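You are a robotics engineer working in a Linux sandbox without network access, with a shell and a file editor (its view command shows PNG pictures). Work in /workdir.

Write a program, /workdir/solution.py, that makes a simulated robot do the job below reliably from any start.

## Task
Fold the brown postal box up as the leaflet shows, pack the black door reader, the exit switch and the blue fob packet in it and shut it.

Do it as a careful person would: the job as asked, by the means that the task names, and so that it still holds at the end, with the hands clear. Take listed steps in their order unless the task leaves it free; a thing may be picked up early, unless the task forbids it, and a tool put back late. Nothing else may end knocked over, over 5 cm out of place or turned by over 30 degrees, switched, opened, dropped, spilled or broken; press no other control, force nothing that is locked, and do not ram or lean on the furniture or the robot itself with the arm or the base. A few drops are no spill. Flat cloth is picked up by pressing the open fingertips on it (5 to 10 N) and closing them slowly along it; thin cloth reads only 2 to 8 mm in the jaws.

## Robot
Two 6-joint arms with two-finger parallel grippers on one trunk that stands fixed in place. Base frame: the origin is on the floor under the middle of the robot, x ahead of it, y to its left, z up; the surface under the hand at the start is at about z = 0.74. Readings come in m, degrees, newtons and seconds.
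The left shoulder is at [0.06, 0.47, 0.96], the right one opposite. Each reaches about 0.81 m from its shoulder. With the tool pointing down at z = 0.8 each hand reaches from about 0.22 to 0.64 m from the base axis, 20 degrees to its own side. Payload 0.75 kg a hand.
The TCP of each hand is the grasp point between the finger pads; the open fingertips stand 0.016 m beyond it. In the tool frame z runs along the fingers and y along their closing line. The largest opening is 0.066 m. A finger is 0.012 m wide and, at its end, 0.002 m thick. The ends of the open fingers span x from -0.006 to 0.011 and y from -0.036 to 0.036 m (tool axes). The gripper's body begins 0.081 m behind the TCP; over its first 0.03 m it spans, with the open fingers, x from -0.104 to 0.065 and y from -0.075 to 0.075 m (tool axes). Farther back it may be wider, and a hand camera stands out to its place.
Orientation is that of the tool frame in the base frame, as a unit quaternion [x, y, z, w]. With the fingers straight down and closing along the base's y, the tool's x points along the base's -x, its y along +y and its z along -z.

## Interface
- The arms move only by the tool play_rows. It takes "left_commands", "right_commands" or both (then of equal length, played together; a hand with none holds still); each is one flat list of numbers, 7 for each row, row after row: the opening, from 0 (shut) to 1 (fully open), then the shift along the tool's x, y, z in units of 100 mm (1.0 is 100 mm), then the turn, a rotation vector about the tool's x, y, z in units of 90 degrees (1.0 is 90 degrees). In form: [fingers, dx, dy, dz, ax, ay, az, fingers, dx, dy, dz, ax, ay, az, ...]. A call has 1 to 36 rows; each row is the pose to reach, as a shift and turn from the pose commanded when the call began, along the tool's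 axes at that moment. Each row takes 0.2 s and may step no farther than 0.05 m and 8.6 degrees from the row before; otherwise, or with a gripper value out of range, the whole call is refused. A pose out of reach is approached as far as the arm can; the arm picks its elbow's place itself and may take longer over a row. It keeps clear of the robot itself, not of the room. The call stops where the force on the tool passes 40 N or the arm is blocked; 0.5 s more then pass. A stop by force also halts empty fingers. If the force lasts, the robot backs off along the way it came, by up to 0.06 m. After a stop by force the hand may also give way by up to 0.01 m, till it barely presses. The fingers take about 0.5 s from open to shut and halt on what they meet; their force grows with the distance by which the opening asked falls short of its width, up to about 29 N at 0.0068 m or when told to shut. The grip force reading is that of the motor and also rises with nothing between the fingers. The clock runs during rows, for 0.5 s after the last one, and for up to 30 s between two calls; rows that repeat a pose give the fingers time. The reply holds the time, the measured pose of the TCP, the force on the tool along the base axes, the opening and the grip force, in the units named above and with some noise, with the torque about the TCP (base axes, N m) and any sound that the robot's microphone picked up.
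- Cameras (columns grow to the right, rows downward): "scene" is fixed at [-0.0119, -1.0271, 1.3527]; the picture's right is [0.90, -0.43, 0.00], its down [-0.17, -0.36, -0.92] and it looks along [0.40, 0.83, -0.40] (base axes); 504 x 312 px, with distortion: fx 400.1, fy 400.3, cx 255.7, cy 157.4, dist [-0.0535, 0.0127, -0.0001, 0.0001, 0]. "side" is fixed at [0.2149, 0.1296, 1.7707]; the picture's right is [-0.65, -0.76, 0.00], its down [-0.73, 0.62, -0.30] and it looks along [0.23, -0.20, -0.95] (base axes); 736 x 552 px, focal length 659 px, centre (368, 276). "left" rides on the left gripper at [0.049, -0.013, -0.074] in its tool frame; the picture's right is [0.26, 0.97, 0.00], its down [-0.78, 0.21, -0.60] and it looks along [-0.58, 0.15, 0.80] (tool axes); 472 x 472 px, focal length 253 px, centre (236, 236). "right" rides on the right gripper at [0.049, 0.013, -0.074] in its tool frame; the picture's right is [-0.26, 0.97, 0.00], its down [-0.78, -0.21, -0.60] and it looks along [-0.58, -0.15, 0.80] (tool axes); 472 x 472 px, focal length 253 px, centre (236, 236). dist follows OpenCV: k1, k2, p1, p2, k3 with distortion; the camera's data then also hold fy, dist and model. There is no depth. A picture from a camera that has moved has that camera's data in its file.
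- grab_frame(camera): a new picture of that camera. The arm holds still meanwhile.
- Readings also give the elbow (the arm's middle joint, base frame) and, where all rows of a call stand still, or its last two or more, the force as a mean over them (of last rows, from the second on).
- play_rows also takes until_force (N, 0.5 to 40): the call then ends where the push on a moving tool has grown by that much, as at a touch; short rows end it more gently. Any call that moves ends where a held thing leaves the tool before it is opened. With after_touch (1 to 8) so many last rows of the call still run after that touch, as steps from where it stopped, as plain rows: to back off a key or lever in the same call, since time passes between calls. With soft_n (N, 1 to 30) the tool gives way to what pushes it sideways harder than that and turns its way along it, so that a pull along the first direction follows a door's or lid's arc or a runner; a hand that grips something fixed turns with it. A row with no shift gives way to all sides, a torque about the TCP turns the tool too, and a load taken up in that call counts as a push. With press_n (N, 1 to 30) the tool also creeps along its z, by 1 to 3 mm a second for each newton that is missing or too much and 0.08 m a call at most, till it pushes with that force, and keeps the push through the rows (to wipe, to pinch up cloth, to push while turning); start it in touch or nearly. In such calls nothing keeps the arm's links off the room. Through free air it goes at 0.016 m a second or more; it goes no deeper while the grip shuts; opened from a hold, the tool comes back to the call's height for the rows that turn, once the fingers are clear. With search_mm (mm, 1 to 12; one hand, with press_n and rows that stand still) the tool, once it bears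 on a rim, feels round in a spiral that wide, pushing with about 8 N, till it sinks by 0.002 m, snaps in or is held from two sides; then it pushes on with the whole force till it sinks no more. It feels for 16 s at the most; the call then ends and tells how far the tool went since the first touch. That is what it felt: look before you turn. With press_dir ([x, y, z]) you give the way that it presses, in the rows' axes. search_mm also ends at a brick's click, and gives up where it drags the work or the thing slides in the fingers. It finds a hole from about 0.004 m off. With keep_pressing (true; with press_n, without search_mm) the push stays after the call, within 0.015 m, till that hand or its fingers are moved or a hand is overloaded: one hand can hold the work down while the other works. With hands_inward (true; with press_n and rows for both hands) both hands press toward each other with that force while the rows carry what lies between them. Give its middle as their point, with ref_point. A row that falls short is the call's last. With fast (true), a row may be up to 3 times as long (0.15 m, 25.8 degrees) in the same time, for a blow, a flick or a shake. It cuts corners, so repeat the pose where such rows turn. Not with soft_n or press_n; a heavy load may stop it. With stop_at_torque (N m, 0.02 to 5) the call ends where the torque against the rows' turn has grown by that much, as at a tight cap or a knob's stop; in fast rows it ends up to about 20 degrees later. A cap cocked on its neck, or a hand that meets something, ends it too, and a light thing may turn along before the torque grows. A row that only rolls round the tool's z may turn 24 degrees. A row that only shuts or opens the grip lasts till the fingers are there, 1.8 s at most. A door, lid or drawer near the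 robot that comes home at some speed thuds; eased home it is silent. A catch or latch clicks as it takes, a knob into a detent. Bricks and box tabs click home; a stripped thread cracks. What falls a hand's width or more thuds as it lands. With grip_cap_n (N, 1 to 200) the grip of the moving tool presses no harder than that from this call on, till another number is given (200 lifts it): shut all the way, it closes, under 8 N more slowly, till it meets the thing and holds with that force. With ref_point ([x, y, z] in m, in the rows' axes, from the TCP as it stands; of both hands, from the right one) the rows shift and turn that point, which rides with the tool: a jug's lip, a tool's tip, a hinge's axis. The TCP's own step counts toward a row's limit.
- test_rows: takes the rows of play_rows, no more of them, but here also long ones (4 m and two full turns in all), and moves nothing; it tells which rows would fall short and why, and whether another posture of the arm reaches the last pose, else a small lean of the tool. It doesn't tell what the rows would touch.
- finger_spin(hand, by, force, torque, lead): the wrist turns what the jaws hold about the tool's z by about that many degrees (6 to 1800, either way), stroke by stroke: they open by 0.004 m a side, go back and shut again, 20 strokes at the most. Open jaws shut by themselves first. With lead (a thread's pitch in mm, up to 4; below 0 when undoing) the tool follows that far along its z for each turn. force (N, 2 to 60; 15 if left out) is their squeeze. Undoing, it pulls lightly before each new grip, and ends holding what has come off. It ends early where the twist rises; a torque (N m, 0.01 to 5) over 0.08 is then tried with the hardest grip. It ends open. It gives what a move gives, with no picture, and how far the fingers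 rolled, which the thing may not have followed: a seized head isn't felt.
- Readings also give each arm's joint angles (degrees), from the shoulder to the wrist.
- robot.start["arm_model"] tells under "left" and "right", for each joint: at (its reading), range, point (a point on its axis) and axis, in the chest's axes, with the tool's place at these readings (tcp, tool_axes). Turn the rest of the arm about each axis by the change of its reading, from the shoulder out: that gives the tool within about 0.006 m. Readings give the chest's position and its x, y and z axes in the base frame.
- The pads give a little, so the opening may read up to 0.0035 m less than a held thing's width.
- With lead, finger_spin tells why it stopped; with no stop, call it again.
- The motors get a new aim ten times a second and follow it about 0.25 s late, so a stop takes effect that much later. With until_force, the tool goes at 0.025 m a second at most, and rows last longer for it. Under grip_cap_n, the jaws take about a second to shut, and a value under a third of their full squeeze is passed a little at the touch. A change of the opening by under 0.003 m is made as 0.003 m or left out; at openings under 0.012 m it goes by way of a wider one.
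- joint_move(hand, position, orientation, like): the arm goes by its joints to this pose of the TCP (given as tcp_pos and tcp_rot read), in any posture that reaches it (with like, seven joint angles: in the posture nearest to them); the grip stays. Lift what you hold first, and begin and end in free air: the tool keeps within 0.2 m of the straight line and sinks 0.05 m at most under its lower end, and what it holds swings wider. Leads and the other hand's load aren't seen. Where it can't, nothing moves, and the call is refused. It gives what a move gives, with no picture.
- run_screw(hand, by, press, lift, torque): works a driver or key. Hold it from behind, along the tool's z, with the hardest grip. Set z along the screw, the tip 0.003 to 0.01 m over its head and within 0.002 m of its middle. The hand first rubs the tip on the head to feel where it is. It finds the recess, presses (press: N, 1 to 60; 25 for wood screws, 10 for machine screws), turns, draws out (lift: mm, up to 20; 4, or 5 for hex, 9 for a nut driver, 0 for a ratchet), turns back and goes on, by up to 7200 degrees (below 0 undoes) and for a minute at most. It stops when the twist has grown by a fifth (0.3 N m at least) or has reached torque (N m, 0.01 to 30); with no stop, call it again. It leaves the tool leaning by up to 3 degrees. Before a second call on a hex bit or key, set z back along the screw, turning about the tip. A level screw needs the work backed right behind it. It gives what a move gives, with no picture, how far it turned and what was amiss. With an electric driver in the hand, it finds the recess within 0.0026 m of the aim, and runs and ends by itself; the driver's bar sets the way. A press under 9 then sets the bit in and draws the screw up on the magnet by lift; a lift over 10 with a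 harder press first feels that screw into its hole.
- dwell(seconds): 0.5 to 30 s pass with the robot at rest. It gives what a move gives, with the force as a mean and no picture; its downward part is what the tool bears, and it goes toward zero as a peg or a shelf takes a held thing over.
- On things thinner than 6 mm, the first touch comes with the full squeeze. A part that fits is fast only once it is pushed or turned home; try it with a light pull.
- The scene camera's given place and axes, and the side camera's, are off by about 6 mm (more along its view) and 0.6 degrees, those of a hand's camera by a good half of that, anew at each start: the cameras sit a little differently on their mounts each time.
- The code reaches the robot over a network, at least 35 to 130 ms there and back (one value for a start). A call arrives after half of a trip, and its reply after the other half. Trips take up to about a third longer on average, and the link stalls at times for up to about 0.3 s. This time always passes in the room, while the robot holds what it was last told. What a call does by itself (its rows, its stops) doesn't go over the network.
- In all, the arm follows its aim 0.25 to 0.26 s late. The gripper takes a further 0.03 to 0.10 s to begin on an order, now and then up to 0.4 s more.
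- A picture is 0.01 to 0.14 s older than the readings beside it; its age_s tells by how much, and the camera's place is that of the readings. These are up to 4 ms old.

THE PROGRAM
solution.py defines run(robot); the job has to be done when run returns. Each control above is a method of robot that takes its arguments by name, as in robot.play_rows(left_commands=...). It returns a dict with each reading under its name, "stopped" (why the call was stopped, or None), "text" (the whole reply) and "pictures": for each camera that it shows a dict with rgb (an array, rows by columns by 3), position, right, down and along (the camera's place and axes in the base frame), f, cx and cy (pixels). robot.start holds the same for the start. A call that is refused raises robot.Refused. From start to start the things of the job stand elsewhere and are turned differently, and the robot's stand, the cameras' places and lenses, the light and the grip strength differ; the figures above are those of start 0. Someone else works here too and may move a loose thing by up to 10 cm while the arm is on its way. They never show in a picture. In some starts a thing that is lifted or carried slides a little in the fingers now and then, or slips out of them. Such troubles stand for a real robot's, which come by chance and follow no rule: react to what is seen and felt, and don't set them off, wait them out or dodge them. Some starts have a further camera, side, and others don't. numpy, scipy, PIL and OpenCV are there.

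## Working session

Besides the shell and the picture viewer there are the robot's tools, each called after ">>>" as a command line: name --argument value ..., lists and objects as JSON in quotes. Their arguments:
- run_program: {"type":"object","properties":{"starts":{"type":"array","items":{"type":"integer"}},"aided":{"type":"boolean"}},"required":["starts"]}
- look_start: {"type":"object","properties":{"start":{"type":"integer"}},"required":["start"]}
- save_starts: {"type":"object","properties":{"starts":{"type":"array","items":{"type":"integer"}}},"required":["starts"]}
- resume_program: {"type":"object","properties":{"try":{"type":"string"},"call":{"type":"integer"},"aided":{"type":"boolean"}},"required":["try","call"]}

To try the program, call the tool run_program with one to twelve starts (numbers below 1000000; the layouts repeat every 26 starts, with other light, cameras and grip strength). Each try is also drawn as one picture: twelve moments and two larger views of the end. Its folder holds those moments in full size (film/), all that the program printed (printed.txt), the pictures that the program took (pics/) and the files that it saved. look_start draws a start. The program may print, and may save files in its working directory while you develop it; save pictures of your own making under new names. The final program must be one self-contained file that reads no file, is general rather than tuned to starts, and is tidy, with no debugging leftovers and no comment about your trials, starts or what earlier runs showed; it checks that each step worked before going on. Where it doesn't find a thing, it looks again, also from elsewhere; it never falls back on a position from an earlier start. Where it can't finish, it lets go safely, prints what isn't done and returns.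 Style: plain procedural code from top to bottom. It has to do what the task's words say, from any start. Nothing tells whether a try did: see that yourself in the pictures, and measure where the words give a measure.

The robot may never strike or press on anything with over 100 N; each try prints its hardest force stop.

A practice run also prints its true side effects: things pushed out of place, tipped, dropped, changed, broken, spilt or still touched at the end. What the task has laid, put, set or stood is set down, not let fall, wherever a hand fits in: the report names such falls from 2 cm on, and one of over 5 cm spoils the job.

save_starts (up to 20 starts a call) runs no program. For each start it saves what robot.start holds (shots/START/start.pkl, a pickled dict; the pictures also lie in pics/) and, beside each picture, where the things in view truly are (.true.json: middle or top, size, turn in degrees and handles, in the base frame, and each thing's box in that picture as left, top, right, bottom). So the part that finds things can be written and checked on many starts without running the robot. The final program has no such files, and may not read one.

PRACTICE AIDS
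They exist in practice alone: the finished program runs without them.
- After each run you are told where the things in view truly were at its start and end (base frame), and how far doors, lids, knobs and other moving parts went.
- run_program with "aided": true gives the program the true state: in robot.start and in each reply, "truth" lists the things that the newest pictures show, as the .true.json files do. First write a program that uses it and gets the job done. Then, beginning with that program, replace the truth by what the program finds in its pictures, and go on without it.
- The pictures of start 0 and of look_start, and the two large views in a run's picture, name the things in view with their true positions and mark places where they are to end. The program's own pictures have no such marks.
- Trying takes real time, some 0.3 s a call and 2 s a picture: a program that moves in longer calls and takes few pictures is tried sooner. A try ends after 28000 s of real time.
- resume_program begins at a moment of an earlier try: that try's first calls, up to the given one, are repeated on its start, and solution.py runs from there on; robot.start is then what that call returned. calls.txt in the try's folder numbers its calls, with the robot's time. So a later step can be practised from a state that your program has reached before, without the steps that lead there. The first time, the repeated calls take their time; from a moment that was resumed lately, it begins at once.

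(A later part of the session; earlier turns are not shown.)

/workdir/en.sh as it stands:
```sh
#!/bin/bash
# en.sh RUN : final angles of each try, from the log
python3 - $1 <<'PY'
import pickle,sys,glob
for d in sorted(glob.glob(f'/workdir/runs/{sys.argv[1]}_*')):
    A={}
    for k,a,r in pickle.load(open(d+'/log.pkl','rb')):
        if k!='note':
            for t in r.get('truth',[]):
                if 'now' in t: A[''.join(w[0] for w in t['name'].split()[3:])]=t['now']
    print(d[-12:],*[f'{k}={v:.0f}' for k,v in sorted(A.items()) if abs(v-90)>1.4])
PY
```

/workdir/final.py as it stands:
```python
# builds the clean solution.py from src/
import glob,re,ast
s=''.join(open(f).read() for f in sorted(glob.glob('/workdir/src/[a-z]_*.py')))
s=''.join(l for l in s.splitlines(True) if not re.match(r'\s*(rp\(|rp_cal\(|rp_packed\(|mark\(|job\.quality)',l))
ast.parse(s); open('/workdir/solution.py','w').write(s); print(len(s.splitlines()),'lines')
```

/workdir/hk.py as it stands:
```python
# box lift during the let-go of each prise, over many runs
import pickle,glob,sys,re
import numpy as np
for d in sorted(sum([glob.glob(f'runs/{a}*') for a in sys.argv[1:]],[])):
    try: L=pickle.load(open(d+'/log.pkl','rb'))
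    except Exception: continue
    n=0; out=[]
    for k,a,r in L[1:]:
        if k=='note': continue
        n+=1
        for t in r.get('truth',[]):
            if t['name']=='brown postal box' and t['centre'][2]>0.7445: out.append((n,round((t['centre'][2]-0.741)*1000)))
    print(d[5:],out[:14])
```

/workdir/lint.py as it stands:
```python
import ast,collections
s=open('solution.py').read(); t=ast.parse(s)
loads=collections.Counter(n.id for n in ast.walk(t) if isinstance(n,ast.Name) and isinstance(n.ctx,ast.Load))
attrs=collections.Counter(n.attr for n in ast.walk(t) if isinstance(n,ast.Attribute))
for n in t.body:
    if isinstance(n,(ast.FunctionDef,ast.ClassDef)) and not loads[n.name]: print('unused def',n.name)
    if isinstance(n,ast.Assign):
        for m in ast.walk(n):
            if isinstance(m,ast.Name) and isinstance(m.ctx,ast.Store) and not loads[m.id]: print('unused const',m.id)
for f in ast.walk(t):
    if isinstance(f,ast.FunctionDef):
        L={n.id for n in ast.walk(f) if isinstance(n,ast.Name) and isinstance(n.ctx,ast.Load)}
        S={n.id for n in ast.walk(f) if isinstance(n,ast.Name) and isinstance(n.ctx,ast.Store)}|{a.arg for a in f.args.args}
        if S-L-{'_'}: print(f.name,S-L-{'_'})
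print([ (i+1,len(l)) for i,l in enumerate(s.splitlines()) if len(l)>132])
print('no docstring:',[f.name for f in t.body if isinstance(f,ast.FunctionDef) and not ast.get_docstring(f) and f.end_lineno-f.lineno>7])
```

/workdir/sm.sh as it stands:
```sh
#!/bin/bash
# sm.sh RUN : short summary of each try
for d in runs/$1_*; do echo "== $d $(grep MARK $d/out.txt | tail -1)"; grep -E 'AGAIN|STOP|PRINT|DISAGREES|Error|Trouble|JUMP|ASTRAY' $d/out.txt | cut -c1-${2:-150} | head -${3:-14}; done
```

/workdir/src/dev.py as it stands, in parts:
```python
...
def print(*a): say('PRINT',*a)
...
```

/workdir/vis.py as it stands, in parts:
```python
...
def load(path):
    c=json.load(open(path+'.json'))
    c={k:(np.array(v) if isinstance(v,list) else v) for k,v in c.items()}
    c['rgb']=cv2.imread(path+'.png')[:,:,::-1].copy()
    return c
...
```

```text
truly, at the start (base frame, m): brown postal box middle [0.45, 0.05, 0.741], turned -180.0 degrees; black door reader middle [0.523, -0.376, 0.757], turned -78.0 degrees; brown postal box inside top [0.45, 0.048, 0.743], turned -180.0 degrees; exit switch middle [0.44, -0.394, 0.757], turned -78.0 degrees; blue fob packet middle [0.359, -0.411, 0.756], turned -78.0 degrees; brown postal box right back ear middle [0.335, -0.056, 0.741], turned to 0.0 degrees (shut 90.0, open 0.0); brown postal box right side middle [0.334, 0.05, 0.741], turned to 0.0 degrees (shut 90.0, open 0.0); brown postal box right lid wing middle [0.345, -0.16, 0.741], turned to 0.0 degrees (shut 90.0, open 0.0); brown postal box back wall middle [0.45, -0.056, 0.741], turned to -0.0 degrees (shut 90.0, open 0.0); brown postal box right front ear middle [0.334, 0.157, 0.741], turned to -0.0 degrees (shut 90.0, open 0.0); brown postal box lid middle [0.45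, -0.157, 0.741], turned to 0.0 degrees (shut 90.0, open 0.0); order board middle [0.435, -0.395, 0.744], turned -78.0 degrees; brown postal box front wall middle [0.45, 0.155, 0.741], turned to -0.0 degrees (shut 90.0, open 0.0); brown postal box wall top middle [0.45, 0.183, 0.741], turned to -0.0 degrees (shut 90.0, open 0.0); brown postal box inner wall middle [0.45, 0.21, 0.741], turned to 0.0 degrees (shut 90.0, open 0.0); brown postal box left back ear middle [0.565, -0.056, 0.741], turned to 0.0 degrees (shut 90.0, open 0.0)
truly, at the end (base frame, m): brown postal box middle [0.376, 0.063, 0.741], turned 180.0 degrees; black door reader middle [0.381, 0.02, 0.752], turned 180.0 degrees; brown postal box inside top [0.376, 0.061, 0.743], turned 180.0 degrees; exit switch middle [0.407, 0.088, 0.752], turned -90.0 degrees; blue fob packet middle [0.345, 0.086, 0.751], turned -91.0 degrees; order board middle [0.435, -0.395, 0.744], turned -78.0 degrees; brown postal box wall top middle [0.377, 0.141, 0.789], turned to 91.6 degrees (shut 90.0, open 0.0); brown postal box right front ear middle [0.315, 0.142, 0.766], turned to 89.6 degrees (shut 90.0, open 0.0); brown postal box front wall middle [0.377, 0.145, 0.766], turned to 89.4 degrees (shut 90.0, open 0.0); brown postal box lid flap middle [0.377, 0.133, 0.776], turned to 88.7 degrees (shut 90.0, open 0.0); brown postal box inner wall middle [0.377, 0.138, 0.766], turned to 87.6 degrees (shut 90.0, open 0.0); brown postal box left front ear middle [0.439, 0.141, 0.766], turned to 89.6 degrees (shut 90.0, open 0.0); brown postal box lid middle [0.376, 0.056, 0.793], turned to 90.5 degrees (shut 90.0, open 0.0); brown postal box right lid wing middle [0.29, 0.06, 0.774], turned to 90.5 degrees (shut 90.0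, open 0.0); brown postal box right side middle [0.285, 0.064, 0.766], turned to 90.0 degrees (shut 90.0, open 0.0); brown postal box back wall middle [0.376, -0.02, 0.766], turned to 87.2 degrees (shut 90.0, open 0.0)
truly, parts that move: brown postal box right back ear turns from 90 (shut) to 0 (open) degrees: 0 at the start, -71.8 to 152.4 on the way, 89.4 at the end; brown postal box right side turns from 90 (shut) to 0 (open) degrees: 0 at the start, 0 to 158.7 on the way, 90 at the end; brown postal box right lid wing turns from 90 (shut) to 0 (open) degrees: 0 at the start, 0 to 160.4 on the way, 90.5 at the end; brown postal box back wall turns from 90 (shut) to 0 (open) degrees: -0 at the start, -0.3 to 90.5 on the way, 87.2 at the end; brown postal box right front ear turns from 90 (shut) to 0 (open) degrees: -0 at the start, -71.9 to 151.5 on the way, 89.6 at the end; brown postal box lid turns from 90 (shut) to 0 (open) degrees: 0 at the start, -0.8 to 90.7 on the way, 90.5 at the end; brown postal box front wall turns from 90 (shut) to 0 (open) degrees: -0 at the start, -0.1 to 90.5 on the way, 89.4 at the end; brown postal box wall top turns from 90 (shut) to 0 (open) degrees: -0 at the start, -0.7 to 96 on the way, 91.6 at the end

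start 232: the program ran to its end; ended at 1109 s after 557 calls; force stops 0; side effects: none; picture: runs/091_start232/film.png
truly, at the start (base frame, m): brown postal box middle [0.35, 0.05, 0.741], turned -180.0 degrees; black door reader middle [0.426, -0.418, 0.757], turned -88.0 degrees; brown postal box inside top [0.35, 0.048, 0.743], turned -180.0 degrees; exit switch middle [0.341, -0.422, 0.757], turned -88.0 degrees; blue fob packet middle [0.258, -0.425, 0.756], turned -88.0 degrees; brown postal box right back ear middle [0.235, -0.056, 0.741], turned to 0.0 degrees (shut 90.0, open 0.0); brown postal box back wall middle [0.35, -0.056, 0.741], turned to -0.0 degrees (shut 90.0, open 0.0); brown postal box right side middle [0.234, 0.05, 0.741], turned to 0.0 degrees (shut 90.0, open 0.0); brown postal box right lid wing middle [0.245, -0.16, 0.741], turned to 0.0 degrees (shut 90.0, open 0.0); brown postal box lid middle [0.35, -0.157, 0.741], turned to 0.0 degrees (shut 90.0, open 0.0); brown postal box right front ear middle [0.234, 0.157, 0.741], turned to -0.0 degrees (shut 90.0, open 0.0); brown postal box front wall middle [0.35, 0.155, 0.741], turned to -0.0 degrees (shut 90.0, open 0.0); brown postal box left back ear middle [0.465, -0.056, 0.741], turned to 0.0 degrees (shut 90.0, open 0.0); brown postal box left side middle [0.466, 0.05, 0.741], turned to 0.0 degrees (shut 90.0, open 0.0); brown postal box wall top middle [0.35, 0.183, 0.741], turned to -0.0 degrees (shut 90.0, open 0.0); brown postal box left lid wing middle [0.455, -0.16, 0.741], turned to 0.0 degrees (shut 90.0, open 0.0)
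truly, at the end (base frame, m): brown postal box middle [0.381, 0.06, 0.741], turned 180.0 degrees; black door reader middle [0.381, 0.014, 0.752], turned -179.0 degrees; brown postal box inside top [0.381, 0.059, 0.743], turned 180.0 degrees; exit switch middle [0.413, 0.085, 0.752], turned -91.0 degrees; blue fob packet middle [0.348, 0.084, 0.751], turned -90.0 degrees; order board middle [0.336, -0.422, 0.744], turned -88.0 degrees; brown postal box wall top middle [0.381, 0.139, 0.789], turned to 92.0 degrees (shut 90.0, open 0.0); brown postal box right front ear middle [0.318, 0.139, 0.766], turned to 89.6 degrees (shut 90.0, open 0.0); brown postal box front wall middle [0.381, 0.142, 0.766], turned to 89.4 degrees (shut 90.0, open 0.0); brown postal box inner wall middle [0.381, 0.135, 0.766], turned to 87.1 degrees (shut 90.0, open 0.0); brown postal box lid flap middle [0.381, 0.131, 0.769], turned to 86.8 degrees (shut 90.0, open 0.0); brown postal box left front ear middle [0.443, 0.139, 0.766], turned to 89.6 degrees (shut 90.0, open 0.0); brown postal box lid middle [0.381, 0.053, 0.789], turned to 92.9 degrees (shut 90.0, open 0.0); brown postal box right side middle [0.289, 0.06, 0.766], turned to 90.0 degrees (shut 90.0, open 0.0); brown postal box right lid wing middle [0.294, 0.056, 0.771], turned to 91.2 degrees (shut 90.0, open 0.0); brown postal box back wall middle [0.381, -0.022, 0.766], turned to 87.4 degrees (shut 90.0, open 0.0)
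truly, parts that move: brown postal box right back ear turns from 90 (shut) to 0 (open) degrees: 0 at the start, -70.8 to 153.4 on the way, 89.4 at the end; brown postal box back wall turns from 90 (shut) to 0 (open) degrees: -0 at the start, -1 to 90.5 on the way, 87.4 at the end; brown postal box right side turns from 90 (shut) to 0 (open) degrees: 0 at the start, 0 to 158.4 on the way, 90 at the end; brown postal box right lid wing turns from 90 (shut) to 0 (open) degrees: 0 at the start, 0 to 160.9 on the way, 91.2 at the end; brown postal box lid turns from 90 (shut) to 0 (open) degrees: 0 at the start, -0.9 to 92.9 on the way, 92.9 at the end; brown postal box right front ear turns from 90 (shut) to 0 (open) degrees: -0 at the start, -70.9 to 152.2 on the way, 89.6 at the end; brown postal box front wall turns from 90 (shut) to 0 (open) degrees: -0 at the start, -0.5 to 90.5 on the way, 89.4 at the end; brown postal box left back ear turns from 90 (shut) to 0 (open) degrees: 0 at the start, -74.9 to 152.9 on the way, 89.4 at the end

start 233: the program ran to its end; ended at 1042 s after 516 calls; force stops 0; side effects: none; picture: runs/091_start233/film.png
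truly, at the start (base frame, m): brown postal box middle [0.4, 0.1, 0.741], turned -180.0 degrees; black door reader middle [0.508, -0.394, 0.757], turned -99.0 degrees; brown postal box inside top [0.4, 0.098, 0.743], turned -180.0 degrees; exit switch middle [0.424, -0.381, 0.757], turned -99.0 degrees; blue fob packet middle [0.342, -0.368, 0.756], turned -99.0 degrees; brown postal box back wall middle [0.4, -0.006, 0.741], turned to -0.0 degrees (shut 90.0, open 0.0); brown postal box right back ear middle [0.285, -0.006, 0.741], turned to 0.0 degrees (shut 90.0, open 0.0); brown postal box right side middle [0.284, 0.1, 0.741], turned to 0.0 degrees (shut 90.0, open 0.0); order board middle [0.419, -0.38, 0.744], turned -99.0 degrees; brown postal box lid middle [0.4, -0.107, 0.741], turned to 0.0 degrees (shut 90.0, open 0.0); brown postal box right lid wing middle [0.295, -0.11, 0.741], turned to 0.0 degrees (shut 90.0, open 0.0); brown postal box left back ear middle [0.515, -0.006, 0.741], turned to 0.0 degrees (shut 90.0, open 0.0); brown postal box left side middle [0.516, 0.1, 0.741], turned to 0.0 degrees (shut 90.0, open 0.0); brown postal box lid flap middle [0.4, -0.203, 0.741], turned to 0.0 degrees (shut 90.0, open 0.0); brown postal box front wall middle [0.4, 0.205, 0.741], turned to -0.0 degrees (shut 90.0, open 0.0); brown postal box left lid wing middle [0.505, -0.11, 0.741], turned to 0.0 degrees (shut 90.0, open 0.0)
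truly, at the end (base frame, m): brown postal box middle [0.373, 0.056, 0.741], turned 179.0 degrees; black door reader middle [0.375, 0.008, 0.752], turned -179.0 degrees; brown postal box inside top [0.373, 0.054, 0.743], turned 179.0 degrees; exit switch middle [0.404, 0.078, 0.752], turned -91.0 degrees; blue fob packet middle [0.343, 0.074, 0.751], turned -91.0 degrees; order board middle [0.419, -0.38, 0.744], turned -99.0 degrees; brown postal box wall top middle [0.374, 0.134, 0.789], turned to 91.5 degrees (shut 90.0, open 0.0); brown postal box right front ear middle [0.312, 0.135, 0.766], turned to 89.6 degrees (shut 90.0, open 0.0); brown postal box front wall middle [0.374, 0.137, 0.766], turned to 89.4 degrees (shut 90.0, open 0.0); brown postal box lid flap middle [0.374, 0.126, 0.773], turned to 87.8 degrees (shut 90.0, open 0.0); brown postal box inner wall middle [0.374, 0.13, 0.766], turned to 87.6 degrees (shut 90.0, open 0.0); brown postal box left front ear middle [0.437, 0.133, 0.766], turned to 89.6 degrees (shut 90.0, open 0.0); brown postal box lid middle [0.373, 0.048, 0.791], turned to 91.6 degrees (shut 90.0, open 0.0); brown postal box right lid wing middle [0.287, 0.053, 0.772], turned to 90.6 degrees (shut 90.0, open 0.0); brown postal box right side middle [0.282, 0.057, 0.766], turned to 90.0 degrees (shut 90.0, open 0.0); brown postal box back wall middle [0.372, -0.027, 0.766], turned to 87.3 degrees (shut 90.0, open 0.0)
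truly, parts that move: brown postal box back wall turns from 90 (shut) to 0 (open) degrees: -0 at the start, -1.2 to 90.5 on the way, 87.3 at the end; brown postal box right back ear turns from 90 (shut) to 0 (open) degrees: 0 at the start, -71.4 to 152.2 on the way, 89.6 at the end; brown postal box right side turns from 90 (shut) to 0 (open) degrees: 0 at the start, 0 to 158.6 on the way, 90 at the end; brown postal box lid turns from 90 (shut) to 0 (open) degrees: 0 at the start, -0.9 to 91.6 on the way, 91.6 at the end; brown postal box right lid wing turns from 90 (shut) to 0 (open) degrees: 0 at the start, 0 to 161.5 on the way, 90.6 at the end; brown postal box left back ear turns from 90 (shut) to 0 (open) degrees: 0 at the start, -74.4 to 153 on the way, 89.4 at the end; brown postal box left side turns from 90 (shut) to 0 (open) degrees: 0 at the start, 0 to 159.5 on the way, 89.9 at the end; brown postal box lid flap turns from 90 (shut) to 0 (open) degrees: 0 at the start, 0 to 129.3 on the way, 87.8 at the end

start 234: the program ran to its end; ended at 1058 s after 529 calls; force stops 0; side effects: none; picture: runs/091_start234/film.png
truly, at the start (base frame, m): brown postal box middle [0.5, 0.2, 0.741], turned -180.0 degrees; black door reader middle [0.563, -0.262, 0.757], turned -89.0 degrees; brown postal box inside top [0.5, 0.198, 0.743], turned -180.0 degrees; exit switch middle [0.478, -0.264, 0.757], turned -89.0 degrees; blue fob packet middle [0.395, -0.266, 0.756], turned -89.0 degrees; brown postal box right back ear middle [0.385, 0.094, 0.741], turned to 0.0 degrees (shut 90.0, open 0.0); brown postal box right side middle [0.384, 0.2, 0.741], turned to 0.0 degrees (shut 90.0, open 0.0); brown postal box right lid wing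 middle [0.395, -0.01, 0.741], turned to 0.0 degrees (shut 90.0, open 0.0); brown postal box back wall middle [0.5, 0.094, 0.741], turned to -0.0 degrees (shut 90.0, open 0.0); brown postal box lid middle [0.5, -0.007, 0.741], turned to 0.0 degrees (shut 90.0, open 0.0); brown postal box right front ear middle [0.384, 0.307, 0.741], turned to -0.0 degrees (shut 90.0, open 0.0); brown postal box lid flap middle [0.5, -0.103, 0.741], turned to 0.0 degrees (shut 90.0, open 0.0); brown postal box front wall middle [0.5, 0.305, 0.741], turned to -0.0 degrees (shut 90.0, open 0.0); brown postal box left back ear middle [0.615, 0.094, 0.741], turned to 0.0 degrees (shut 90.0, open 0.0); brown postal box wall top middle [0.5, 0.333, 0.741], turned to -0.0 degrees (shut 90.0, open 0.0); brown postal box left lid wing middle [0.605, -0.01, 0.741], turned to 0.0 degrees (shut 90.0, open 0.0)
truly, at the end (base frame, m): brown postal box middle [0.378, 0.056, 0.741], turned 180.0 degrees; black door reader middle [0.381, 0.008, 0.752], turned 180.0 degrees; exit switch middle [0.409, 0.076, 0.752], turned -90.0 degrees; blue fob packet middle [0.344, 0.08, 0.751], turned -90.0 degrees; order board middle [0.474, -0.264, 0.744], turned -89.0 degrees; brown postal box wall top middle [0.378, 0.134, 0.789], turned to 91.1 degrees (shut 90.0, open 0.0); brown postal box right front ear middle [0.316, 0.134, 0.765], turned to 89.6 degrees (shut 90.0, open 0.0); brown postal box front wall middle [0.378, 0.138, 0.766], turned to 89.4 degrees (shut 90.0, open 0.0); brown postal box lid flap middle [0.378, 0.126, 0.772], turned to 87.6 degrees (shut 90.0, open 0.0); brown postal box inner wall middle [0.378, 0.13, 0.766], turned to 88.0 degrees (shut 90.0, open 0.0); brown postal box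 left front ear middle [0.44, 0.134, 0.765], turned to 89.6 degrees (shut 90.0, open 0.0); brown postal box lid middle [0.378, 0.048, 0.791], turned to 91.8 degrees (shut 90.0, open 0.0); brown postal box right lid wing middle [0.291, 0.052, 0.772], turned to 90.6 degrees (shut 90.0, open 0.0); brown postal box right side middle [0.286, 0.056, 0.766], turned to 90.1 degrees (shut 90.0, open 0.0); brown postal box back wall middle [0.378, -0.027, 0.766], turned to 87.3 degrees (shut 90.0, open 0.0); brown postal box right back ear middle [0.313, -0.023, 0.765], turned to 89.4 degrees (shut 90.0, open 0.0)
truly, parts that move: brown postal box right back ear turns from 90 (shut) to 0 (open) degrees: 0 at the start, -74.2 to 152.7 on the way, 89.4 at the end; brown postal box right side turns from 90 (shut) to 0 (open) degrees: 0 at the start, 0 to 159.5 on the way, 90.1 at the end; brown postal box right lid wing turns from 90 (shut) to 0 (open) degrees: 0 at the start, 0 to 160.5 on the way, 90.6 at the end; brown postal box back wall turns from 90 (shut) to 0 (open) degrees: -0 at the start, -0.6 to 90.5 on the way, 87.3 at the end; brown postal box lid turns from 90 (shut) to 0 (open) degrees: 0 at the start, -0.8 to 91.8 on the way, 91.8 at the end; brown postal box right front ear turns from 90 (shut) to 0 (open) degrees: -0 at the start, -74.3 to 154.9 on the way, 89.6 at the end; brown postal box lid flap turns from 90 (shut) to 0 (open) degrees: 0 at the start, 0 to 124 on the way, 87.6 at the end; brown postal box front wall turns from 90 (shut) to 0 (open) degrees: -0 at the start, -0.9 to 90.6 on the way, 89.4 at the end
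```

```bash
cd /workdir; ./sm.sh 091; python3 hk.py 091; ./en.sh 091
```

```text
== runs/091_start223 [609] MARK s10 t=1239
[364] AGAIN raise the lid's wings and flap
== runs/091_start224 [548] MARK s10 t=1121
[431] PRINT stopped in row 6 (right hand): the held thing left the tool; the commanded pose is now the measured one
[431] PRINT The door reader has slipped out of the fingers.
[437] AGAIN pack the door reader
== runs/091_start225 [660] MARK s10 t=1331
[471] PRINT stopped in row 9 (right hand): the held thing left the tool; the commanded pose is now the measured one
[471] PRINT The door reader has slipped out of the fingers.
[477] AGAIN pack the door reader
[544] PRINT stopped in row 6 (right hand): the held thing left the tool; the commanded pose is now the measured one
[544] PRINT The exit switch has slipped out of the fingers.
[550] AGAIN pack the exit switch
[592] PRINT stopped in row 5 (right hand): the held thing left the tool; the commanded pose is now the measured one
[592] PRINT The fob packet has slipped out of the fingers.
[598] AGAIN pack the fob packet
== runs/091_start226 [530] MARK s10 t=1065
== runs/091_start227 [526] MARK s10 t=1119
== runs/091_start228 [583] MARK s10 t=1170
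[448] PRINT stopped in row 6 (right hand): the held thing left the tool; the commanded pose is now the measured one
[448] PRINT The door reader has slipped out of the fingers.
[454] AGAIN pack the door reader
[517] JUMP fob packet [ 356. -349.  756.] [ 408. -359.  756.] -113.0 0
[518] JUMP fob packet [ 408. -359.  756.] [ 435. -364.  756.] -112.0 0
[521] AGAIN pack the fob packet
== runs/091_start229 [620] MARK s10 t=1313
[516] PRINT stopped in row 9 (right hand): the held thing left the tool; the commanded pose is now the measured one
[516] PRINT The fob packet has slipped out of the fingers.
[522] AGAIN pack the fob packet
[538] PRINT stopped in row 9 (right hand): the held thing left the tool; the commanded pose is now the measured one
[538] PRINT The fob packet has slipped out of the fingers.
[544] AGAIN pack the fob packet
== runs/091_start230 [512] MARK s10 t=1041
== runs/091_start231 [515] MARK s10 t=1086
== runs/091_start232 [557] MARK s10 t=1108
[504]    touched -95.9 -483.8 7.6 | -153.5 -485.6 7.1 | F -5 -5 19 g 1.5  0 0 1  ASTRAY
[508]    gripped -106.4 -484.9 17.1 | -150.3 -486.1 17.2 | F 1 0 2 g 10.8  0 0 1  ASTRAY
== runs/091_start233 [516] MARK s10 t=1042
[456] JUMP fob packet [ 342. -368.  756.] [ 396. -373.  756.] -93.0 0
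== runs/091_start234 [529] MARK s10 t=1057
091_start223 []
091_start224 []
091_start225 [(362, 4)]
091_start226 []
091_start227 []
091_start228 []
091_start229 []
091_start230 []
091_start231 []
091_start232 []
091_start233 []
091_start234 []
091_start223 bw=87 iw=92 lf=88 llw=94 wt=87
091_start224 bw=87 iw=89 lf=88 llw=93
091_start225 bw=87 l=92 lf=87 llw=96
091_start226 bw=87 l=92 lf=88 llw=94
091_start227 bw=87 iw=88 lf=88 llw=92
091_start228 bw=87 lf=88 llw=95
091_start229 bw=87 iw=92 l=92 lf=87 llw=92 wt=87
091_start230 bw=87 iw=87 l=92 lf=87 wt=92
091_start231 bw=87 iw=88 llw=93 wt=92
091_start232 bw=87 iw=87 l=93 lf=87 llw=93 wt=92
091_start233 bw=87 iw=88 l=92 lf=88 llw=96 wt=92
091_start234 bw=87 iw=88 l=92 lf=88
```

View /workdir/runs/091_start225/film.png

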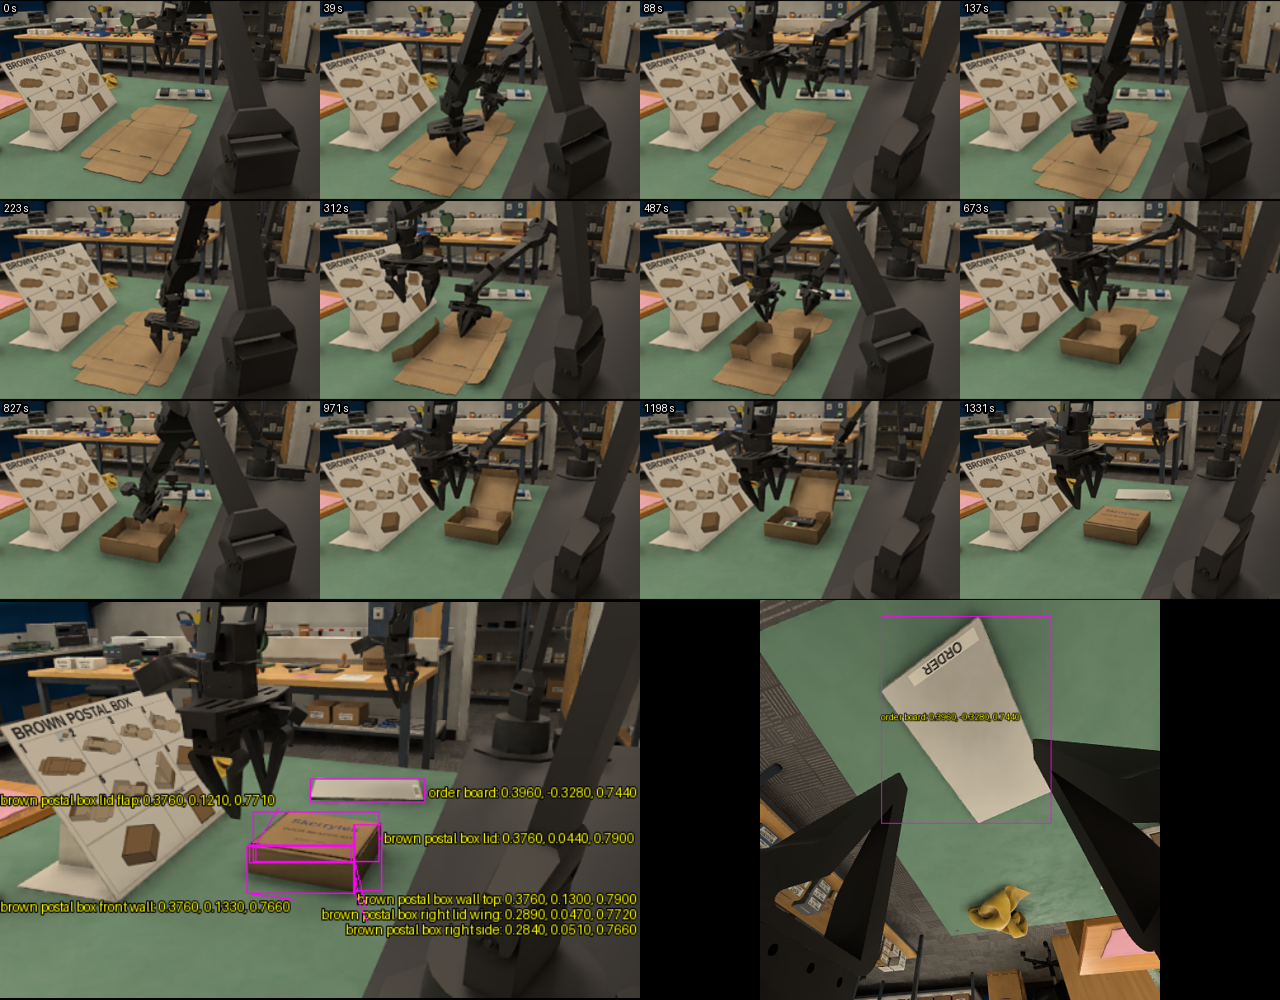

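```bash
cd /workdir && for s in 224:420:450 225:462:480 229:508:548; do IFS=: read a b c <<< "$s"; echo == $a; awk -v b=$b -v c=$c '{n=substr($1,2)+0; if(n>=b&&n<=c) print}' runs/091_start$a/out.txt | cut -c1-170; done; grep -l "left the tool" runs/0[6-9]*/out.txt runs/08*/printed.txt | wc -l; grep -c "left the tool" runs/0[7-9]*/out.txt | grep -v ":0"
```

```text
== 224
[421] good dr [ 338. -324.  748.] err [ 1. -2. -0.] -1 q 0.89
[424] good dr [ 338. -324.  748.] err [ 0. -2. -0.] 0 q 0.87
[425]    lowered -15.6 -388.2 14.0 | -71.9 -378.9 14.1 | F -1 0 1 g 0.0  -1 -1 1  
[426]    touched -15.3 -388.5 8.8 | -70.8 -379.3 8.8 | F -6 -6 14 g 0.1  -1 -1 1  
[429]    gripped -22.3 -391.7 12.5 | -65.4 -384.4 12.6 | F 2 0 0 g 11.1  -1 -1 1  
[431] heard thud
[431] PRINT stopped in row 6 (right hand): the held thing left the tool; the commanded pose is now the measured one
[431] PRINT The door reader has slipped out of the fingers.
[437] see l [379  56   0] err [0.4 0.5 0.3] nw=95(91) q 296 1.00   
[437] AGAIN pack the door reader
[441] good dr [ 337. -322.  748.] err [ 1. -2. -0.] -2 q 0.75
[444] good dr [ 334. -323.  748.] err [-1. -3. -0.] -2 q 0.80
[446] good dr [ 334. -322.  748.] err [-1. -2. -0.] -2 q 0.81
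[447]    lowered -22.8 -395.3 13.6 | -76.2 -375.0 14.0 | F -1 -1 1 g 0.0  -1 -1 1  
[448]    touched -22.5 -393.7 8.8 | -75.1 -373.6 9.1 | F -8 -8 16 g 0.1  -1 -1 1  
[450]    gripped -27.1 -391.4 11.6 | -68.0 -376.0 11.7 | F -1 0 1 g 11.2  -1 -1 1  
== 225
[465] good dr [ 489. -298.  748.] err [ 3. -0. -0.] -2 q 0.89
[466]    lowered 141.3 -350.9 14.8 | 86.1 -364.5 14.6 | F 0 0 2 g 0.1  -1 -1 1  
[467]    touched 141.4 -350.7 11.0 | 86.7 -363.9 10.8 | F -5 -4 10 g 0.0  -1 -1 1  
[469]    gripped 134.8 -351.9 11.8 | 92.4 -362.4 11.8 | F 2 1 0 g 12.4  -1 -1 1  
[471] heard thud
[471] PRINT stopped in row 9 (right hand): the held thing left the tool; the commanded pose is now the measured one
[471] PRINT The door reader has slipped out of the fingers.
[477] see l [377  54   0] err [ 0.7  1.8 -0.1] nw=95(91) q 296 0.99   
[477] AGAIN pack the door reader
== 229
[509] good fp [ 425. -257.  748.] err [2. 0. 1.] 1 q 0.85
[510]    lowered 76.4 -328.8 15.7 | 19.3 -331.5 15.6 | F -2 -1 1 g 0.2  1 -1 1  
[512]    touched 77.1 -328.4 8.1 | 19.3 -331.3 7.9 | F -4 -4 9 g 1.4  1 -1 1  
[515]    gripped 65.2 -330.7 12.0 | 21.4 -332.9 12.2 | F 0 -1 0 g 10.2  1 -1 1  
[516] PRINT stopped in row 9 (right hand): the held thing left the tool; the commanded pose is now the measured one
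[516] PRINT The fob packet has slipped out of the fingers.
[522] see l [376  69   0] err [-0.6  0.9 -0. ] q 286 0.97   
[522] AGAIN pack the fob packet
[526] good fp [ 424. -288.  748.] err [ 3. -1.  1.] 1 q 0.93
[529] good fp [ 424. -288.  748.] err [ 3. -1.  1.] 1 q 0.90
[532] good fp [ 424. -287.  748.] err [3. 0. 1.] 1 q 0.85
[533]    lowered 74.9 -361.8 15.3 | 17.7 -364.0 15.1 | F -2 -1 0 g 0.1  1 -1 1  
[535]    touched 75.1 -360.9 8.0 | 17.8 -363.4 7.7 | F -4 -4 8 g 0.8  1 -1 1  
[537]    gripped 69.0 -360.3 12.3 | 25.2 -362.2 12.0 | F 1 0 -1 g 10.3  1 -1 1  
[538] PRINT stopped in row 9 (right hand): the held thing left the tool; the commanded pose is now the measured one
[538] PRINT The fob packet has slipped out of the fingers.
[544] see l [376  69   1] err [-0.5  0.9  0.2] q 224 0.76   
[544] see l [376  69   1] err [-0.6  0.9  0. ] q 289 0.97   
[544] AGAIN pack the fob packet
[548] good fp [ 425. -320.  748.] err [ 3. -1.  1.] 1 q 0.93
5
runs/089_start219/out.txt:2
runs/091_start224/out.txt:1
runs/091_start225/out.txt:3
runs/091_start228/out.txt:1
runs/091_start229/out.txt:2
```

```bash
cd /workdir && cat src/c_move.py; diff <(sed -n '/^def pick/,/^def open_hand/p' old/solution_clean_v1.py) <(sed -n '/^def pick/,/^def open_hand/p' src/h_steps.py)
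```

```text
# ---------------------------------------------------------------- moving soft arms

DEADBAND = np.radians([0.33, 0.6, 0.35, 0.12, 0.12, 0.12])
STIFFNESS = np.array([62.0, 180.0, 220.0, 60.0, 100.0, 15.0])


def command_for(arm, q, push):
    """The joint command that brings a soft joint with friction to q while the tool pushes with a force."""
    moving = np.abs(q - arm.turned_at) > np.radians(0.08)
    arm.heading = np.where(moving, np.sign(q - arm.turned_at), arm.heading)
    arm.turned_at = np.where(moving, q, arm.turned_at)
    load = forward(arm, q)[1].T @ push / STIFFNESS if np.any(push) else 0
    return np.clip(q + arm.bias + DEADBAND * arm.heading + load, arm.limits[:, 0] + 0.01, arm.limits[:, 1] - 0.01)


def way(T=None, grip=None, push=None):
    """A waypoint: true tool pose, opening in m and the force to push with. What is left out stays."""
    return SimpleNamespace(T=T, grip=grip, push=None if push is None else np.r_[push, 0, 0, 0][:6])


def leaned_in(arm, T):
    """The pose, leaned about the TCP as far as it takes for the wrist to be within the arm's reach."""
    wrist = apply(T, [0, 0, -0.2]) - arm.points[1]
    axis, excess = cross(T[:3, 2], unit(wrist)), np.clip(np.linalg.norm(wrist) - 0.59, 0, 0.04)
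    return frame(T[:3, 3], turn(axis * excess / (0.2 * axis @ axis + 1e-3)) @ T[:3, :3])


def plan_rows(paths, step):
    """Rows of (commanded pose, opening) through each hand's waypoints, at most this far apart."""
    rows = {hand: [] for hand in paths}
    for i in range(max(len(path) for path in paths.values())):
        legs, count = {}, 1
        for hand, path in paths.items():
            arm, goal = arms[hand], path[min(i, len(path) - 1)]
            legs[hand] = [(arm.aim, arm.aim if goal.T is None else goal.T),
                          (arm.grip, arm.grip if goal.grip is None else goal.grip / JAWS),
                          (arm.push, arm.push if goal.push is None else np.array(goal.push, float))]
            change = twist_of(inv(arm.aim) @ legs[hand][0][1])
            count = max(count, np.linalg.norm(change[:3]) / step,
                        np.degrees(np.linalg.norm(change[3:])) / min(6, step * 600),
                        np.linalg.norm(arm.push - legs[hand][2][1]) / 3)
        count = int(np.ceil(count - 1e-6))
        for hand, (poses, grips, pushes) in legs.items():
            arm = arms[hand]
            for share in np.arange(1, count + 1) / count:
                arm.aim = leaned_in(arm, blend(*poses, share))
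                arm.grip = grips[0] + share * (grips[1] - grips[0])
                arm.push = pushes[0] + share * (pushes[1] - pushes[0])
                q, error = solve(arm, arm.aim, arm.aim_q + arm.offsets)
                if error > 1e-3:
                    raise Trouble(f'the {hand} hand cannot reach {arm.aim[:3, 3].round(3)}')
                arm.aim_q = q - arm.offsets
                rows[hand].append((forward(arm, command_for(arm, arm.aim_q, arm.push))[0], arm.grip))
    return rows


def send(rows, **options):
    """Plays rows of (commanded pose, opening), split so that they keep within the limits of a call."""
    fine = {hand: [] for hand in rows}
    last = {hand: arms[hand].sent for hand in rows}
    for i in range(len(next(iter(rows.values())))):
        changes = [twist_of(inv(last[hand]) @ rows[hand][i][0]) for hand in rows]
        count = 1 + int(max(max(np.linalg.norm(c[:3]) / 0.045, np.linalg.norm(c[3:]) / 0.135) for c in changes))
        for hand in rows:
            T, grip = rows[hand][i]
            fine[hand] += [(blend(last[hand], T, (k + 1) / count), grip) for k in range(count)]
            last[hand] = T
    while next(iter(fine.values())):
        count = min(36, len(next(iter(fine.values()))))
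        for hand in fine:
            turns = [np.linalg.norm(twist_of(inv(arms[hand].sent) @ T)[3:]) for T, _ in fine[hand][:count]]
            count = next((k for k, angle in enumerate(turns) if angle > 2), count)
        commands = {}
        for hand in fine:
            flat, back = [], inv(arms[hand].sent)
            for T, grip in fine[hand][:count]:
                change = twist_of(back @ T)
                flat += [np.clip(grip, 0, 1), *change[:3] * 10, *change[3:] / (np.pi / 2)]
            commands[hand + '_commands'] = [float(v) for v in flat]
            arms[hand].sent = T
        take_readings(job.robot.play_rows(**commands, **options))
        for hand, arm in arms.items():
            arm.astray |= f'{hand} hand out of reach' in job.reply['text']
        stop = job.reply['stopped'] or ''
        if 'left the tool' in stop and not job.carrying:
            row = int(re.search(r'row (\d+)', stop)[1])
            return carry_on({hand: steps[min(row, len(steps) - 1):] for hand, steps in fine.items()}, options)
        if stop:
            print(stop)
            reply = job.reply
            for hand in fine:
                aim_at_reading(arms[hand])
            if any(np.any(arm.push) for arm in arms.values()):
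                carry_on({hand: [(arms[hand].sent, arms[hand].grip)] for hand in fine}, {})
            job.reply = reply
            return
        fine = {hand: steps[count:] for hand, steps in fine.items()}


def carry_on(rows, options):
    """A stop sets both arms' commands to where they stand. This goes on, and gives the idle arm its push back."""
    count = len(next(iter(rows.values())))
    rows = {hand: rows.get(hand, [(arm.sent, arm.grip)] * count) for hand, arm in arms.items()}
    for arm in arms.values():
        arm.sent = arm.read
    send(rows, **options)


def aim_at_reading(arm):
    arm.sent, arm.aim, arm.aim_q, arm.turned_at = arm.read, arm.pose, arm.q.copy(), arm.q.copy()
    arm.heading, arm.push = np.zeros(6), np.zeros(6)


def reset_command(hand):
    """In free air: sets the arm's command anew, after the robot has cut one short."""
    arm, T = arms[hand], arms[hand].read
    take_readings(job.robot.joint_move(hand=hand, position=T[:3, 3].tolist(), like=job.reply[hand + '_joint angles'],
                                       orientation=Rotation.from_matrix(T[:3, :3]).as_quat().tolist()))
    aim_at_reading(arm)
    arm.sent, arm.astray, arm.bias = T, False, np.zeros(6)


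def move(step=0.03, rest=0, options=None, **paths):
    """Moves one hand or both through their waypoints, in step."""
    paths = {hand: path if isinstance(path, list) else [path] for hand, path in paths.items()}
    rows = plan_rows(paths, step)
    send({hand: steps + steps[-1:] * rest for hand, steps in rows.items()}, **(options or {}))


def miss(hand):
    arm = arms[hand]
    return np.r_[arm.aim[:3, 3] - arm.pose[:3, 3], rotvec(arm.aim[:3, :3] @ arm.pose[:3, :3].T)]


def learn(hand, gain=0.7, free=()):
    """Takes the hand's miss into its joint bias, except along the directions left free."""
    arm, error = arms[hand], miss(hand)
    for direction in free:
        error[:3] -= unit(direction) * (error[:3] @ unit(direction))
    J = forward(arm, arm.q + arm.offsets)[1]
    change = np.linalg.solve(J.T @ J + 1e-5 * np.eye(6), J.T @ error)
    arm.bias = np.clip(arm.bias + gain * change, -0.1, 0.1)
    arm.heading = np.where(np.abs(change) > np.radians(0.1), np.sign(change), arm.heading)
    return np.linalg.norm(error[:3]) + 0.03 * np.linalg.norm(error[3:])


def settle(*hands, within=1.3 * MM, tries=4, free=()):
    """Corrects the command until the hands stand where they are meant to."""
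    for _ in range(tries):
        off = []
        for hand in hands:
            arm = arms[hand]
            before = arm.bias, arm.heading
            if learn(hand, free=free) > within:
                off.append(hand)
            else:
                arm.bias, arm.heading = before
        if not off:
            return True
        move(**{hand: way() for hand in off})
    return False

8a9
>     rp('lowered', 'right')
13a15
>         rp('touched', 'right')
17a20
>         rp('gripped', 'right')
```

```bash
cd /workdir && grep -c -E "thud|left the tool" runs/0[67]*/out.txt runs/08[0-3]*/out.txt 2>/dev/null | grep -v ":0"; ls runs | awk -F_ '{print $1}' | sort | uniq -c | tail -32 | awk '{printf "%s:%s ",$2,$1}'; echo; python3 - <<'PY'
import pickle,numpy as np
for s,ns in ((224,[431]),(225,[471,544,592]),(228,[448]),(229,[516,538])):
    L=[x for x in pickle.load(open(f'runs/091_start{s}/log.pkl','rb')) if x[0]!='note']
    for n in ns:
        for i in (n-2,n-1,n,n+1):
            k,a,r=L[i]
            g={t['name'].split()[-1]:[round(v*1000) for v in t['centre']] for t in r.get('truth',[]) if t['name'].split()[-1] in('reader','switch','packet')}
            print(s,i,k,np.round(r['right_tcp_pos'],3),r['right_grip_width'],r['right_grasp_force'],r.get('heard'),len(a.get('right_commands',[]))//7,(r['stopped'] or '')[:30],g)
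        print()
PY
```

```text
runs/071_start164/out.txt:1
runs/076_start184/out.txt:1
runs/080_start201/out.txt:1
runs/082_start219/out.txt:1
060:6 061:1 062:1 063:1 064:8 065:12 066:1 067:1 068:1 069:1 070:1 071:12 072:1 073:1 074:1 075:12 076:12 077:1 078:1 079:12 080:12 081:12 082:5 083:1 084:1 085:1 086:1 087:1 088:1 089:1 090:1 091:12 
224 429 play_rows [ 0.33  -0.327  0.768] 0.0437 11.1 None 6  {'reader': [334, -324, 757], 'switch': [419, -336, 757], 'packet': [501, -349, 756]}
224 430 play_rows [ 0.327 -0.362  0.878] 0.0434 10.9 None 9  {'reader': [329, -356, 863], 'switch': [419, -336, 757], 'packet': [501, -349, 756]}
224 431 play_rows [ 0.342 -0.285  0.953] 0.0168 0.1 thud 22 stopped in row 6 (right hand): {'reader': [333, -321, 757], 'switch': [419, -336, 757], 'packet': [501, -349, 756]}
224 432 play_rows [ 0.345 -0.291  0.952] 0.0661 0.0 None 3  {'reader': [333, -321, 757], 'switch': [419, -336, 757], 'packet': [501, -349, 756]}

225 469 play_rows [ 0.481 -0.307  0.765] 0.0437 12.4 None 6  {'reader': [482, -304, 757], 'switch': [401, -327, 757], 'packet': [321, -349, 756]}
225 470 play_rows [ 0.488 -0.341  0.875] 0.0437 12.0 None 9  {'reader': [489, -337, 867], 'switch': [401, -327, 757], 'packet': [321, -349, 756]}
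225 471 play_rows [ 0.455 -0.228  0.954] 0.0143 0.2 thud 25 stopped in row 9 (right hand): {'reader': [460, -264, 757], 'switch': [401, -327, 757], 'packet': [321, -349, 756]}
225 472 play_rows [ 0.457 -0.232  0.955] 0.0659 0.1 None 3  {'reader': [460, -264, 757], 'switch': [401, -327, 757], 'packet': [321, -349, 756]}

225 542 play_rows [ 0.398 -0.332  0.765] 0.0573 0.3 None 2  {'reader': [377, 3, 752], 'switch': [401, -327, 757], 'packet': [321, -349, 756]}
225 543 play_rows [ 0.398 -0.331  0.766] 0.0435 11.9 None 6  {'reader': [377, 3, 752], 'switch': [400, -327, 757], 'packet': [321, -349, 756]}
225 544 play_rows [ 0.405 -0.357  0.829] 0.0244 0.1 None 9 stopped in row 6 (right hand): {'reader': [377, 3, 752], 'switch': [402, -337, 757], 'packet': [321, -349, 756]}
225 545 play_rows [ 0.406 -0.359  0.829] 0.0655 0.0 None 3  {'reader': [377, 3, 752], 'switch': [402, -337, 757], 'packet': [321, -349, 756]}

225 590 play_rows [ 0.32  -0.35   0.768] 0.0569 0.2 None 2  {'reader': [378, 3, 752], 'switch': [409, 68, 752], 'packet': [321, -349, 756]}
225 591 play_rows [ 0.32  -0.349  0.769] 0.0437 11.3 None 6  {'reader': [378, 3, 752], 'switch': [409, 68, 752], 'packet': [323, -349, 757]}
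225 592 play_rows [ 0.326 -0.369  0.817] 0.0231 0.0 None 9 stopped in row 5 (right hand): {'reader': [378, 3, 752], 'switch': [409, 68, 752], 'packet': [326, -357, 756]}
225 593 play_rows [ 0.327 -0.369  0.817] 0.0659 0.1 None 3  {'reader': [378, 3, 752], 'switch': [409, 68, 752], 'packet': [326, -357, 756]}

228 446 play_rows [ 0.51  -0.418  0.769] 0.0571 0.1 None 1  {'reader': [511, -414, 757], 'switch': [433, -381, 757], 'packet': [356, -349, 756]}
228 447 play_rows [ 0.511 -0.419  0.771] 0.0437 9.4 None 6  {'reader': [512, -414, 758], 'switch': [433, -381, 757], 'packet': [356, -349, 756]}
228 448 play_rows [ 0.505 -0.435  0.83 ] 0.0317 0.1 None 9 stopped in row 6 (right hand): {'reader': [511, -418, 757], 'switch': [433, -381, 757], 'packet': [356, -349, 756]}
228 449 play_rows [ 0.505 -0.44   0.83 ] 0.0658 0.0 None 3  {'reader': [511, -418, 757], 'switch': [433, -381, 757], 'packet': [356, -349, 756]}

229 514 play_rows [ 0.426 -0.267  0.776] 0.0572 0.1 None 1  {'reader': [381, 23, 752], 'switch': [411, 92, 752], 'packet': [420, -259, 756]}
229 515 play_rows [ 0.423 -0.267  0.776] 0.0439 10.2 None 6  {'reader': [381, 23, 752], 'switch': [411, 92, 752], 'packet': [417, -259, 757]}
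229 516 play_rows [ 0.424 -0.31   0.88 ] 0.0245 0.1 None 9 stopped in row 9 (right hand): {'reader': [381, 23, 752], 'switch': [411, 92, 752], 'packet': [418, -289, 756]}
229 517 play_rows [ 0.423 -0.314  0.878] 0.0659 0.0 None 3  {'reader': [381, 23, 752], 'switch': [411, 92, 752], 'packet': [418, -289, 756]}

229 536 play_rows [ 0.425 -0.297  0.775] 0.0572 0.1 None 2  {'reader': [381, 23, 752], 'switch': [411, 92, 752], 'packet': [418, -289, 756]}
229 537 play_rows [ 0.427 -0.296  0.776] 0.0439 10.3 None 6  {'reader': [381, 23, 752], 'switch': [411, 92, 752], 'packet': [420, -289, 757]}
229 538 play_rows [ 0.424 -0.339  0.885] 0.0256 0.0 None 9 stopped in row 9 (right hand): {'reader': [381, 23, 752], 'switch': [411, 92, 752], 'packet': [419, -321, 756]}
229 539 play_rows [ 0.424 -0.341  0.884] 0.0659 0.0 None 3  {'reader': [381, 23, 752], 'switch': [411, 92, 752], 'packet': [419, -321, 756]}
```

```bash
cd /workdir && python3 final.py && python3 lint.py; cp solution.py old/solution_clean_v2.py; rm -rf old/src_v2; cp -r src old/src_v2; sed -n 1,135p solution.py
```

```text
1483 lines
unused const _
unused const _
unused const _
[(1103, 134)]
no docstring: ['run']
"""Folds the postal box, packs the door reader, the exit switch and the fob packet in it and shuts it."""
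import re
from types import SimpleNamespace

import cv2
import numpy as np
from scipy.spatial.transform import Rotation

HANDS = ('left', 'right')
JOINTS = [0, 1, 3, 4, 5, 6]
DOWN = np.diag([-1.0, 1.0, -1.0])
MM = 0.001
TABLE = 0.74
JAWS = 0.066
AGREED = 0.72  # the share of the box's outline that has to agree with a picture

job = SimpleNamespace(carrying=False)
arms = {}


class Trouble(Exception):
    """A step of the job could not be done."""


# ---------------------------------------------------------------- geometry

def turn(vector):
    return cv2.Rodrigues(np.array(vector, float))[0]


def rotvec(R):
    return Rotation.from_matrix(R).as_rotvec()


def rot(axis, degrees):
    return turn(np.eye(3)['xyz'.index(axis)] * np.radians(degrees))


def frame(p=(0, 0, 0), R=np.eye(3)):
    T = np.eye(4)
    T[:3, :3], T[:3, 3] = R, p
    return T


def inv(T):
    return frame(-T[:3, :3].T @ T[:3, 3], T[:3, :3].T)


def apply(T, points):
    return np.asarray(points, float) @ T[:3, :3].T + T[:3, 3]


def nudge(twist):
    return frame(twist[:3], turn(twist[3:]))


def twist_of(T):
    return np.r_[T[:3, 3], rotvec(T[:3, :3])]


def hinge(point, axis, radians):
    R = turn(np.asarray(axis, float) * radians)
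    return frame(point - R @ point, R)


def blend(A, B, share):
    R = A[:3, :3] @ turn(share * rotvec(A[:3, :3].T @ B[:3, :3]))
    return frame(A[:3, 3] + share * (B[:3, 3] - A[:3, 3]), R)


def unit(v):
    v = np.asarray(v, float)
    return v / np.linalg.norm(v, axis=-1, keepdims=True)


def squared_up(R):
    u, _, v = np.linalg.svd(R)
    return u @ v


def cross(a, b):
    return a[..., [1, 2, 0]] * b[..., [2, 0, 1]] - a[..., [2, 0, 1]] * b[..., [1, 2, 0]]


# ---------------------------------------------------------------- arms

def set_up_arms(start):
    """Each arm's model, with its calibration and its command state."""
    for hand in HANDS:
        model, chest = start['arm_model'][hand], np.array(start['chest position'])
        arms[hand] = SimpleNamespace(
            at=np.radians(model['at'])[JOINTS], limits=np.radians(model['range'])[JOINTS],
            points=np.array(model['point'])[JOINTS] + chest, axes=unit(np.array(model['axis'])[JOINTS]),
            tool=frame(model['tcp'] + chest, squared_up(np.transpose(model['tool_axes']))),
            offsets=np.zeros(6), mount=np.zeros(6), grip=start[hand + '_grip_width'] / JAWS, bias=np.zeros(6),
            astray=False, gain=1 / 140)
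    take_readings(start)
    for arm in arms.values():
        aim_at_reading(arm)


def forward(arm, q):
    """Tool pose and Jacobian at these joint angles."""
    T, points, axes = np.eye(4), np.empty((6, 3)), np.empty((6, 3))
    for j in range(6):
        points[j], axes[j] = apply(T, arm.points[j]), T[:3, :3] @ arm.axes[j]
        T = T @ hinge(arm.points[j], arm.axes[j], q[j] - arm.at[j])
    T = T @ arm.tool
    return T, np.vstack([cross(axes, T[:3, 3] - points).T, axes.T])


def solve(arm, T, q):
    """Joint angles near q that give the pose T, and the error that is left."""
    for _ in range(25):
        reached, J = forward(arm, q)
        error = np.r_[T[:3, 3] - reached[:3, 3], rotvec(T[:3, :3] @ reached[:3, :3].T)]
        if np.abs(error).max() < 2e-5:
            break
        step = np.linalg.solve(J.T @ J + 1e-6 * np.eye(6), J.T @ error)
        q = q + step * min(1, 0.4 / np.abs(step).max())
    return q, np.abs(error).max()


def take_readings(reply):
    """Keeps a reply's readings; an arm's pose is where its tool truly stands, by the calibration."""
    job.reply = reply
    for hand, arm in arms.items():
        arm.read = frame(reply[hand + '_tcp_pos'], Rotation.from_quat(reply[hand + '_tcp_rot']).as_matrix())
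        arm.q = np.radians(reply[hand + '_joint angles'])[JOINTS]
        reached, J = forward(arm, arm.q)
        arm.q[:3] += np.linalg.solve(J[:3, :3], arm.read[:3, 3] - reached[:3, 3])
        arm.pose = forward(arm, arm.q + arm.offsets)[0]
        arm.width = reply[hand + '_grip_width']
        arm.force = np.array(reply[hand + '_wrist_force'])
```

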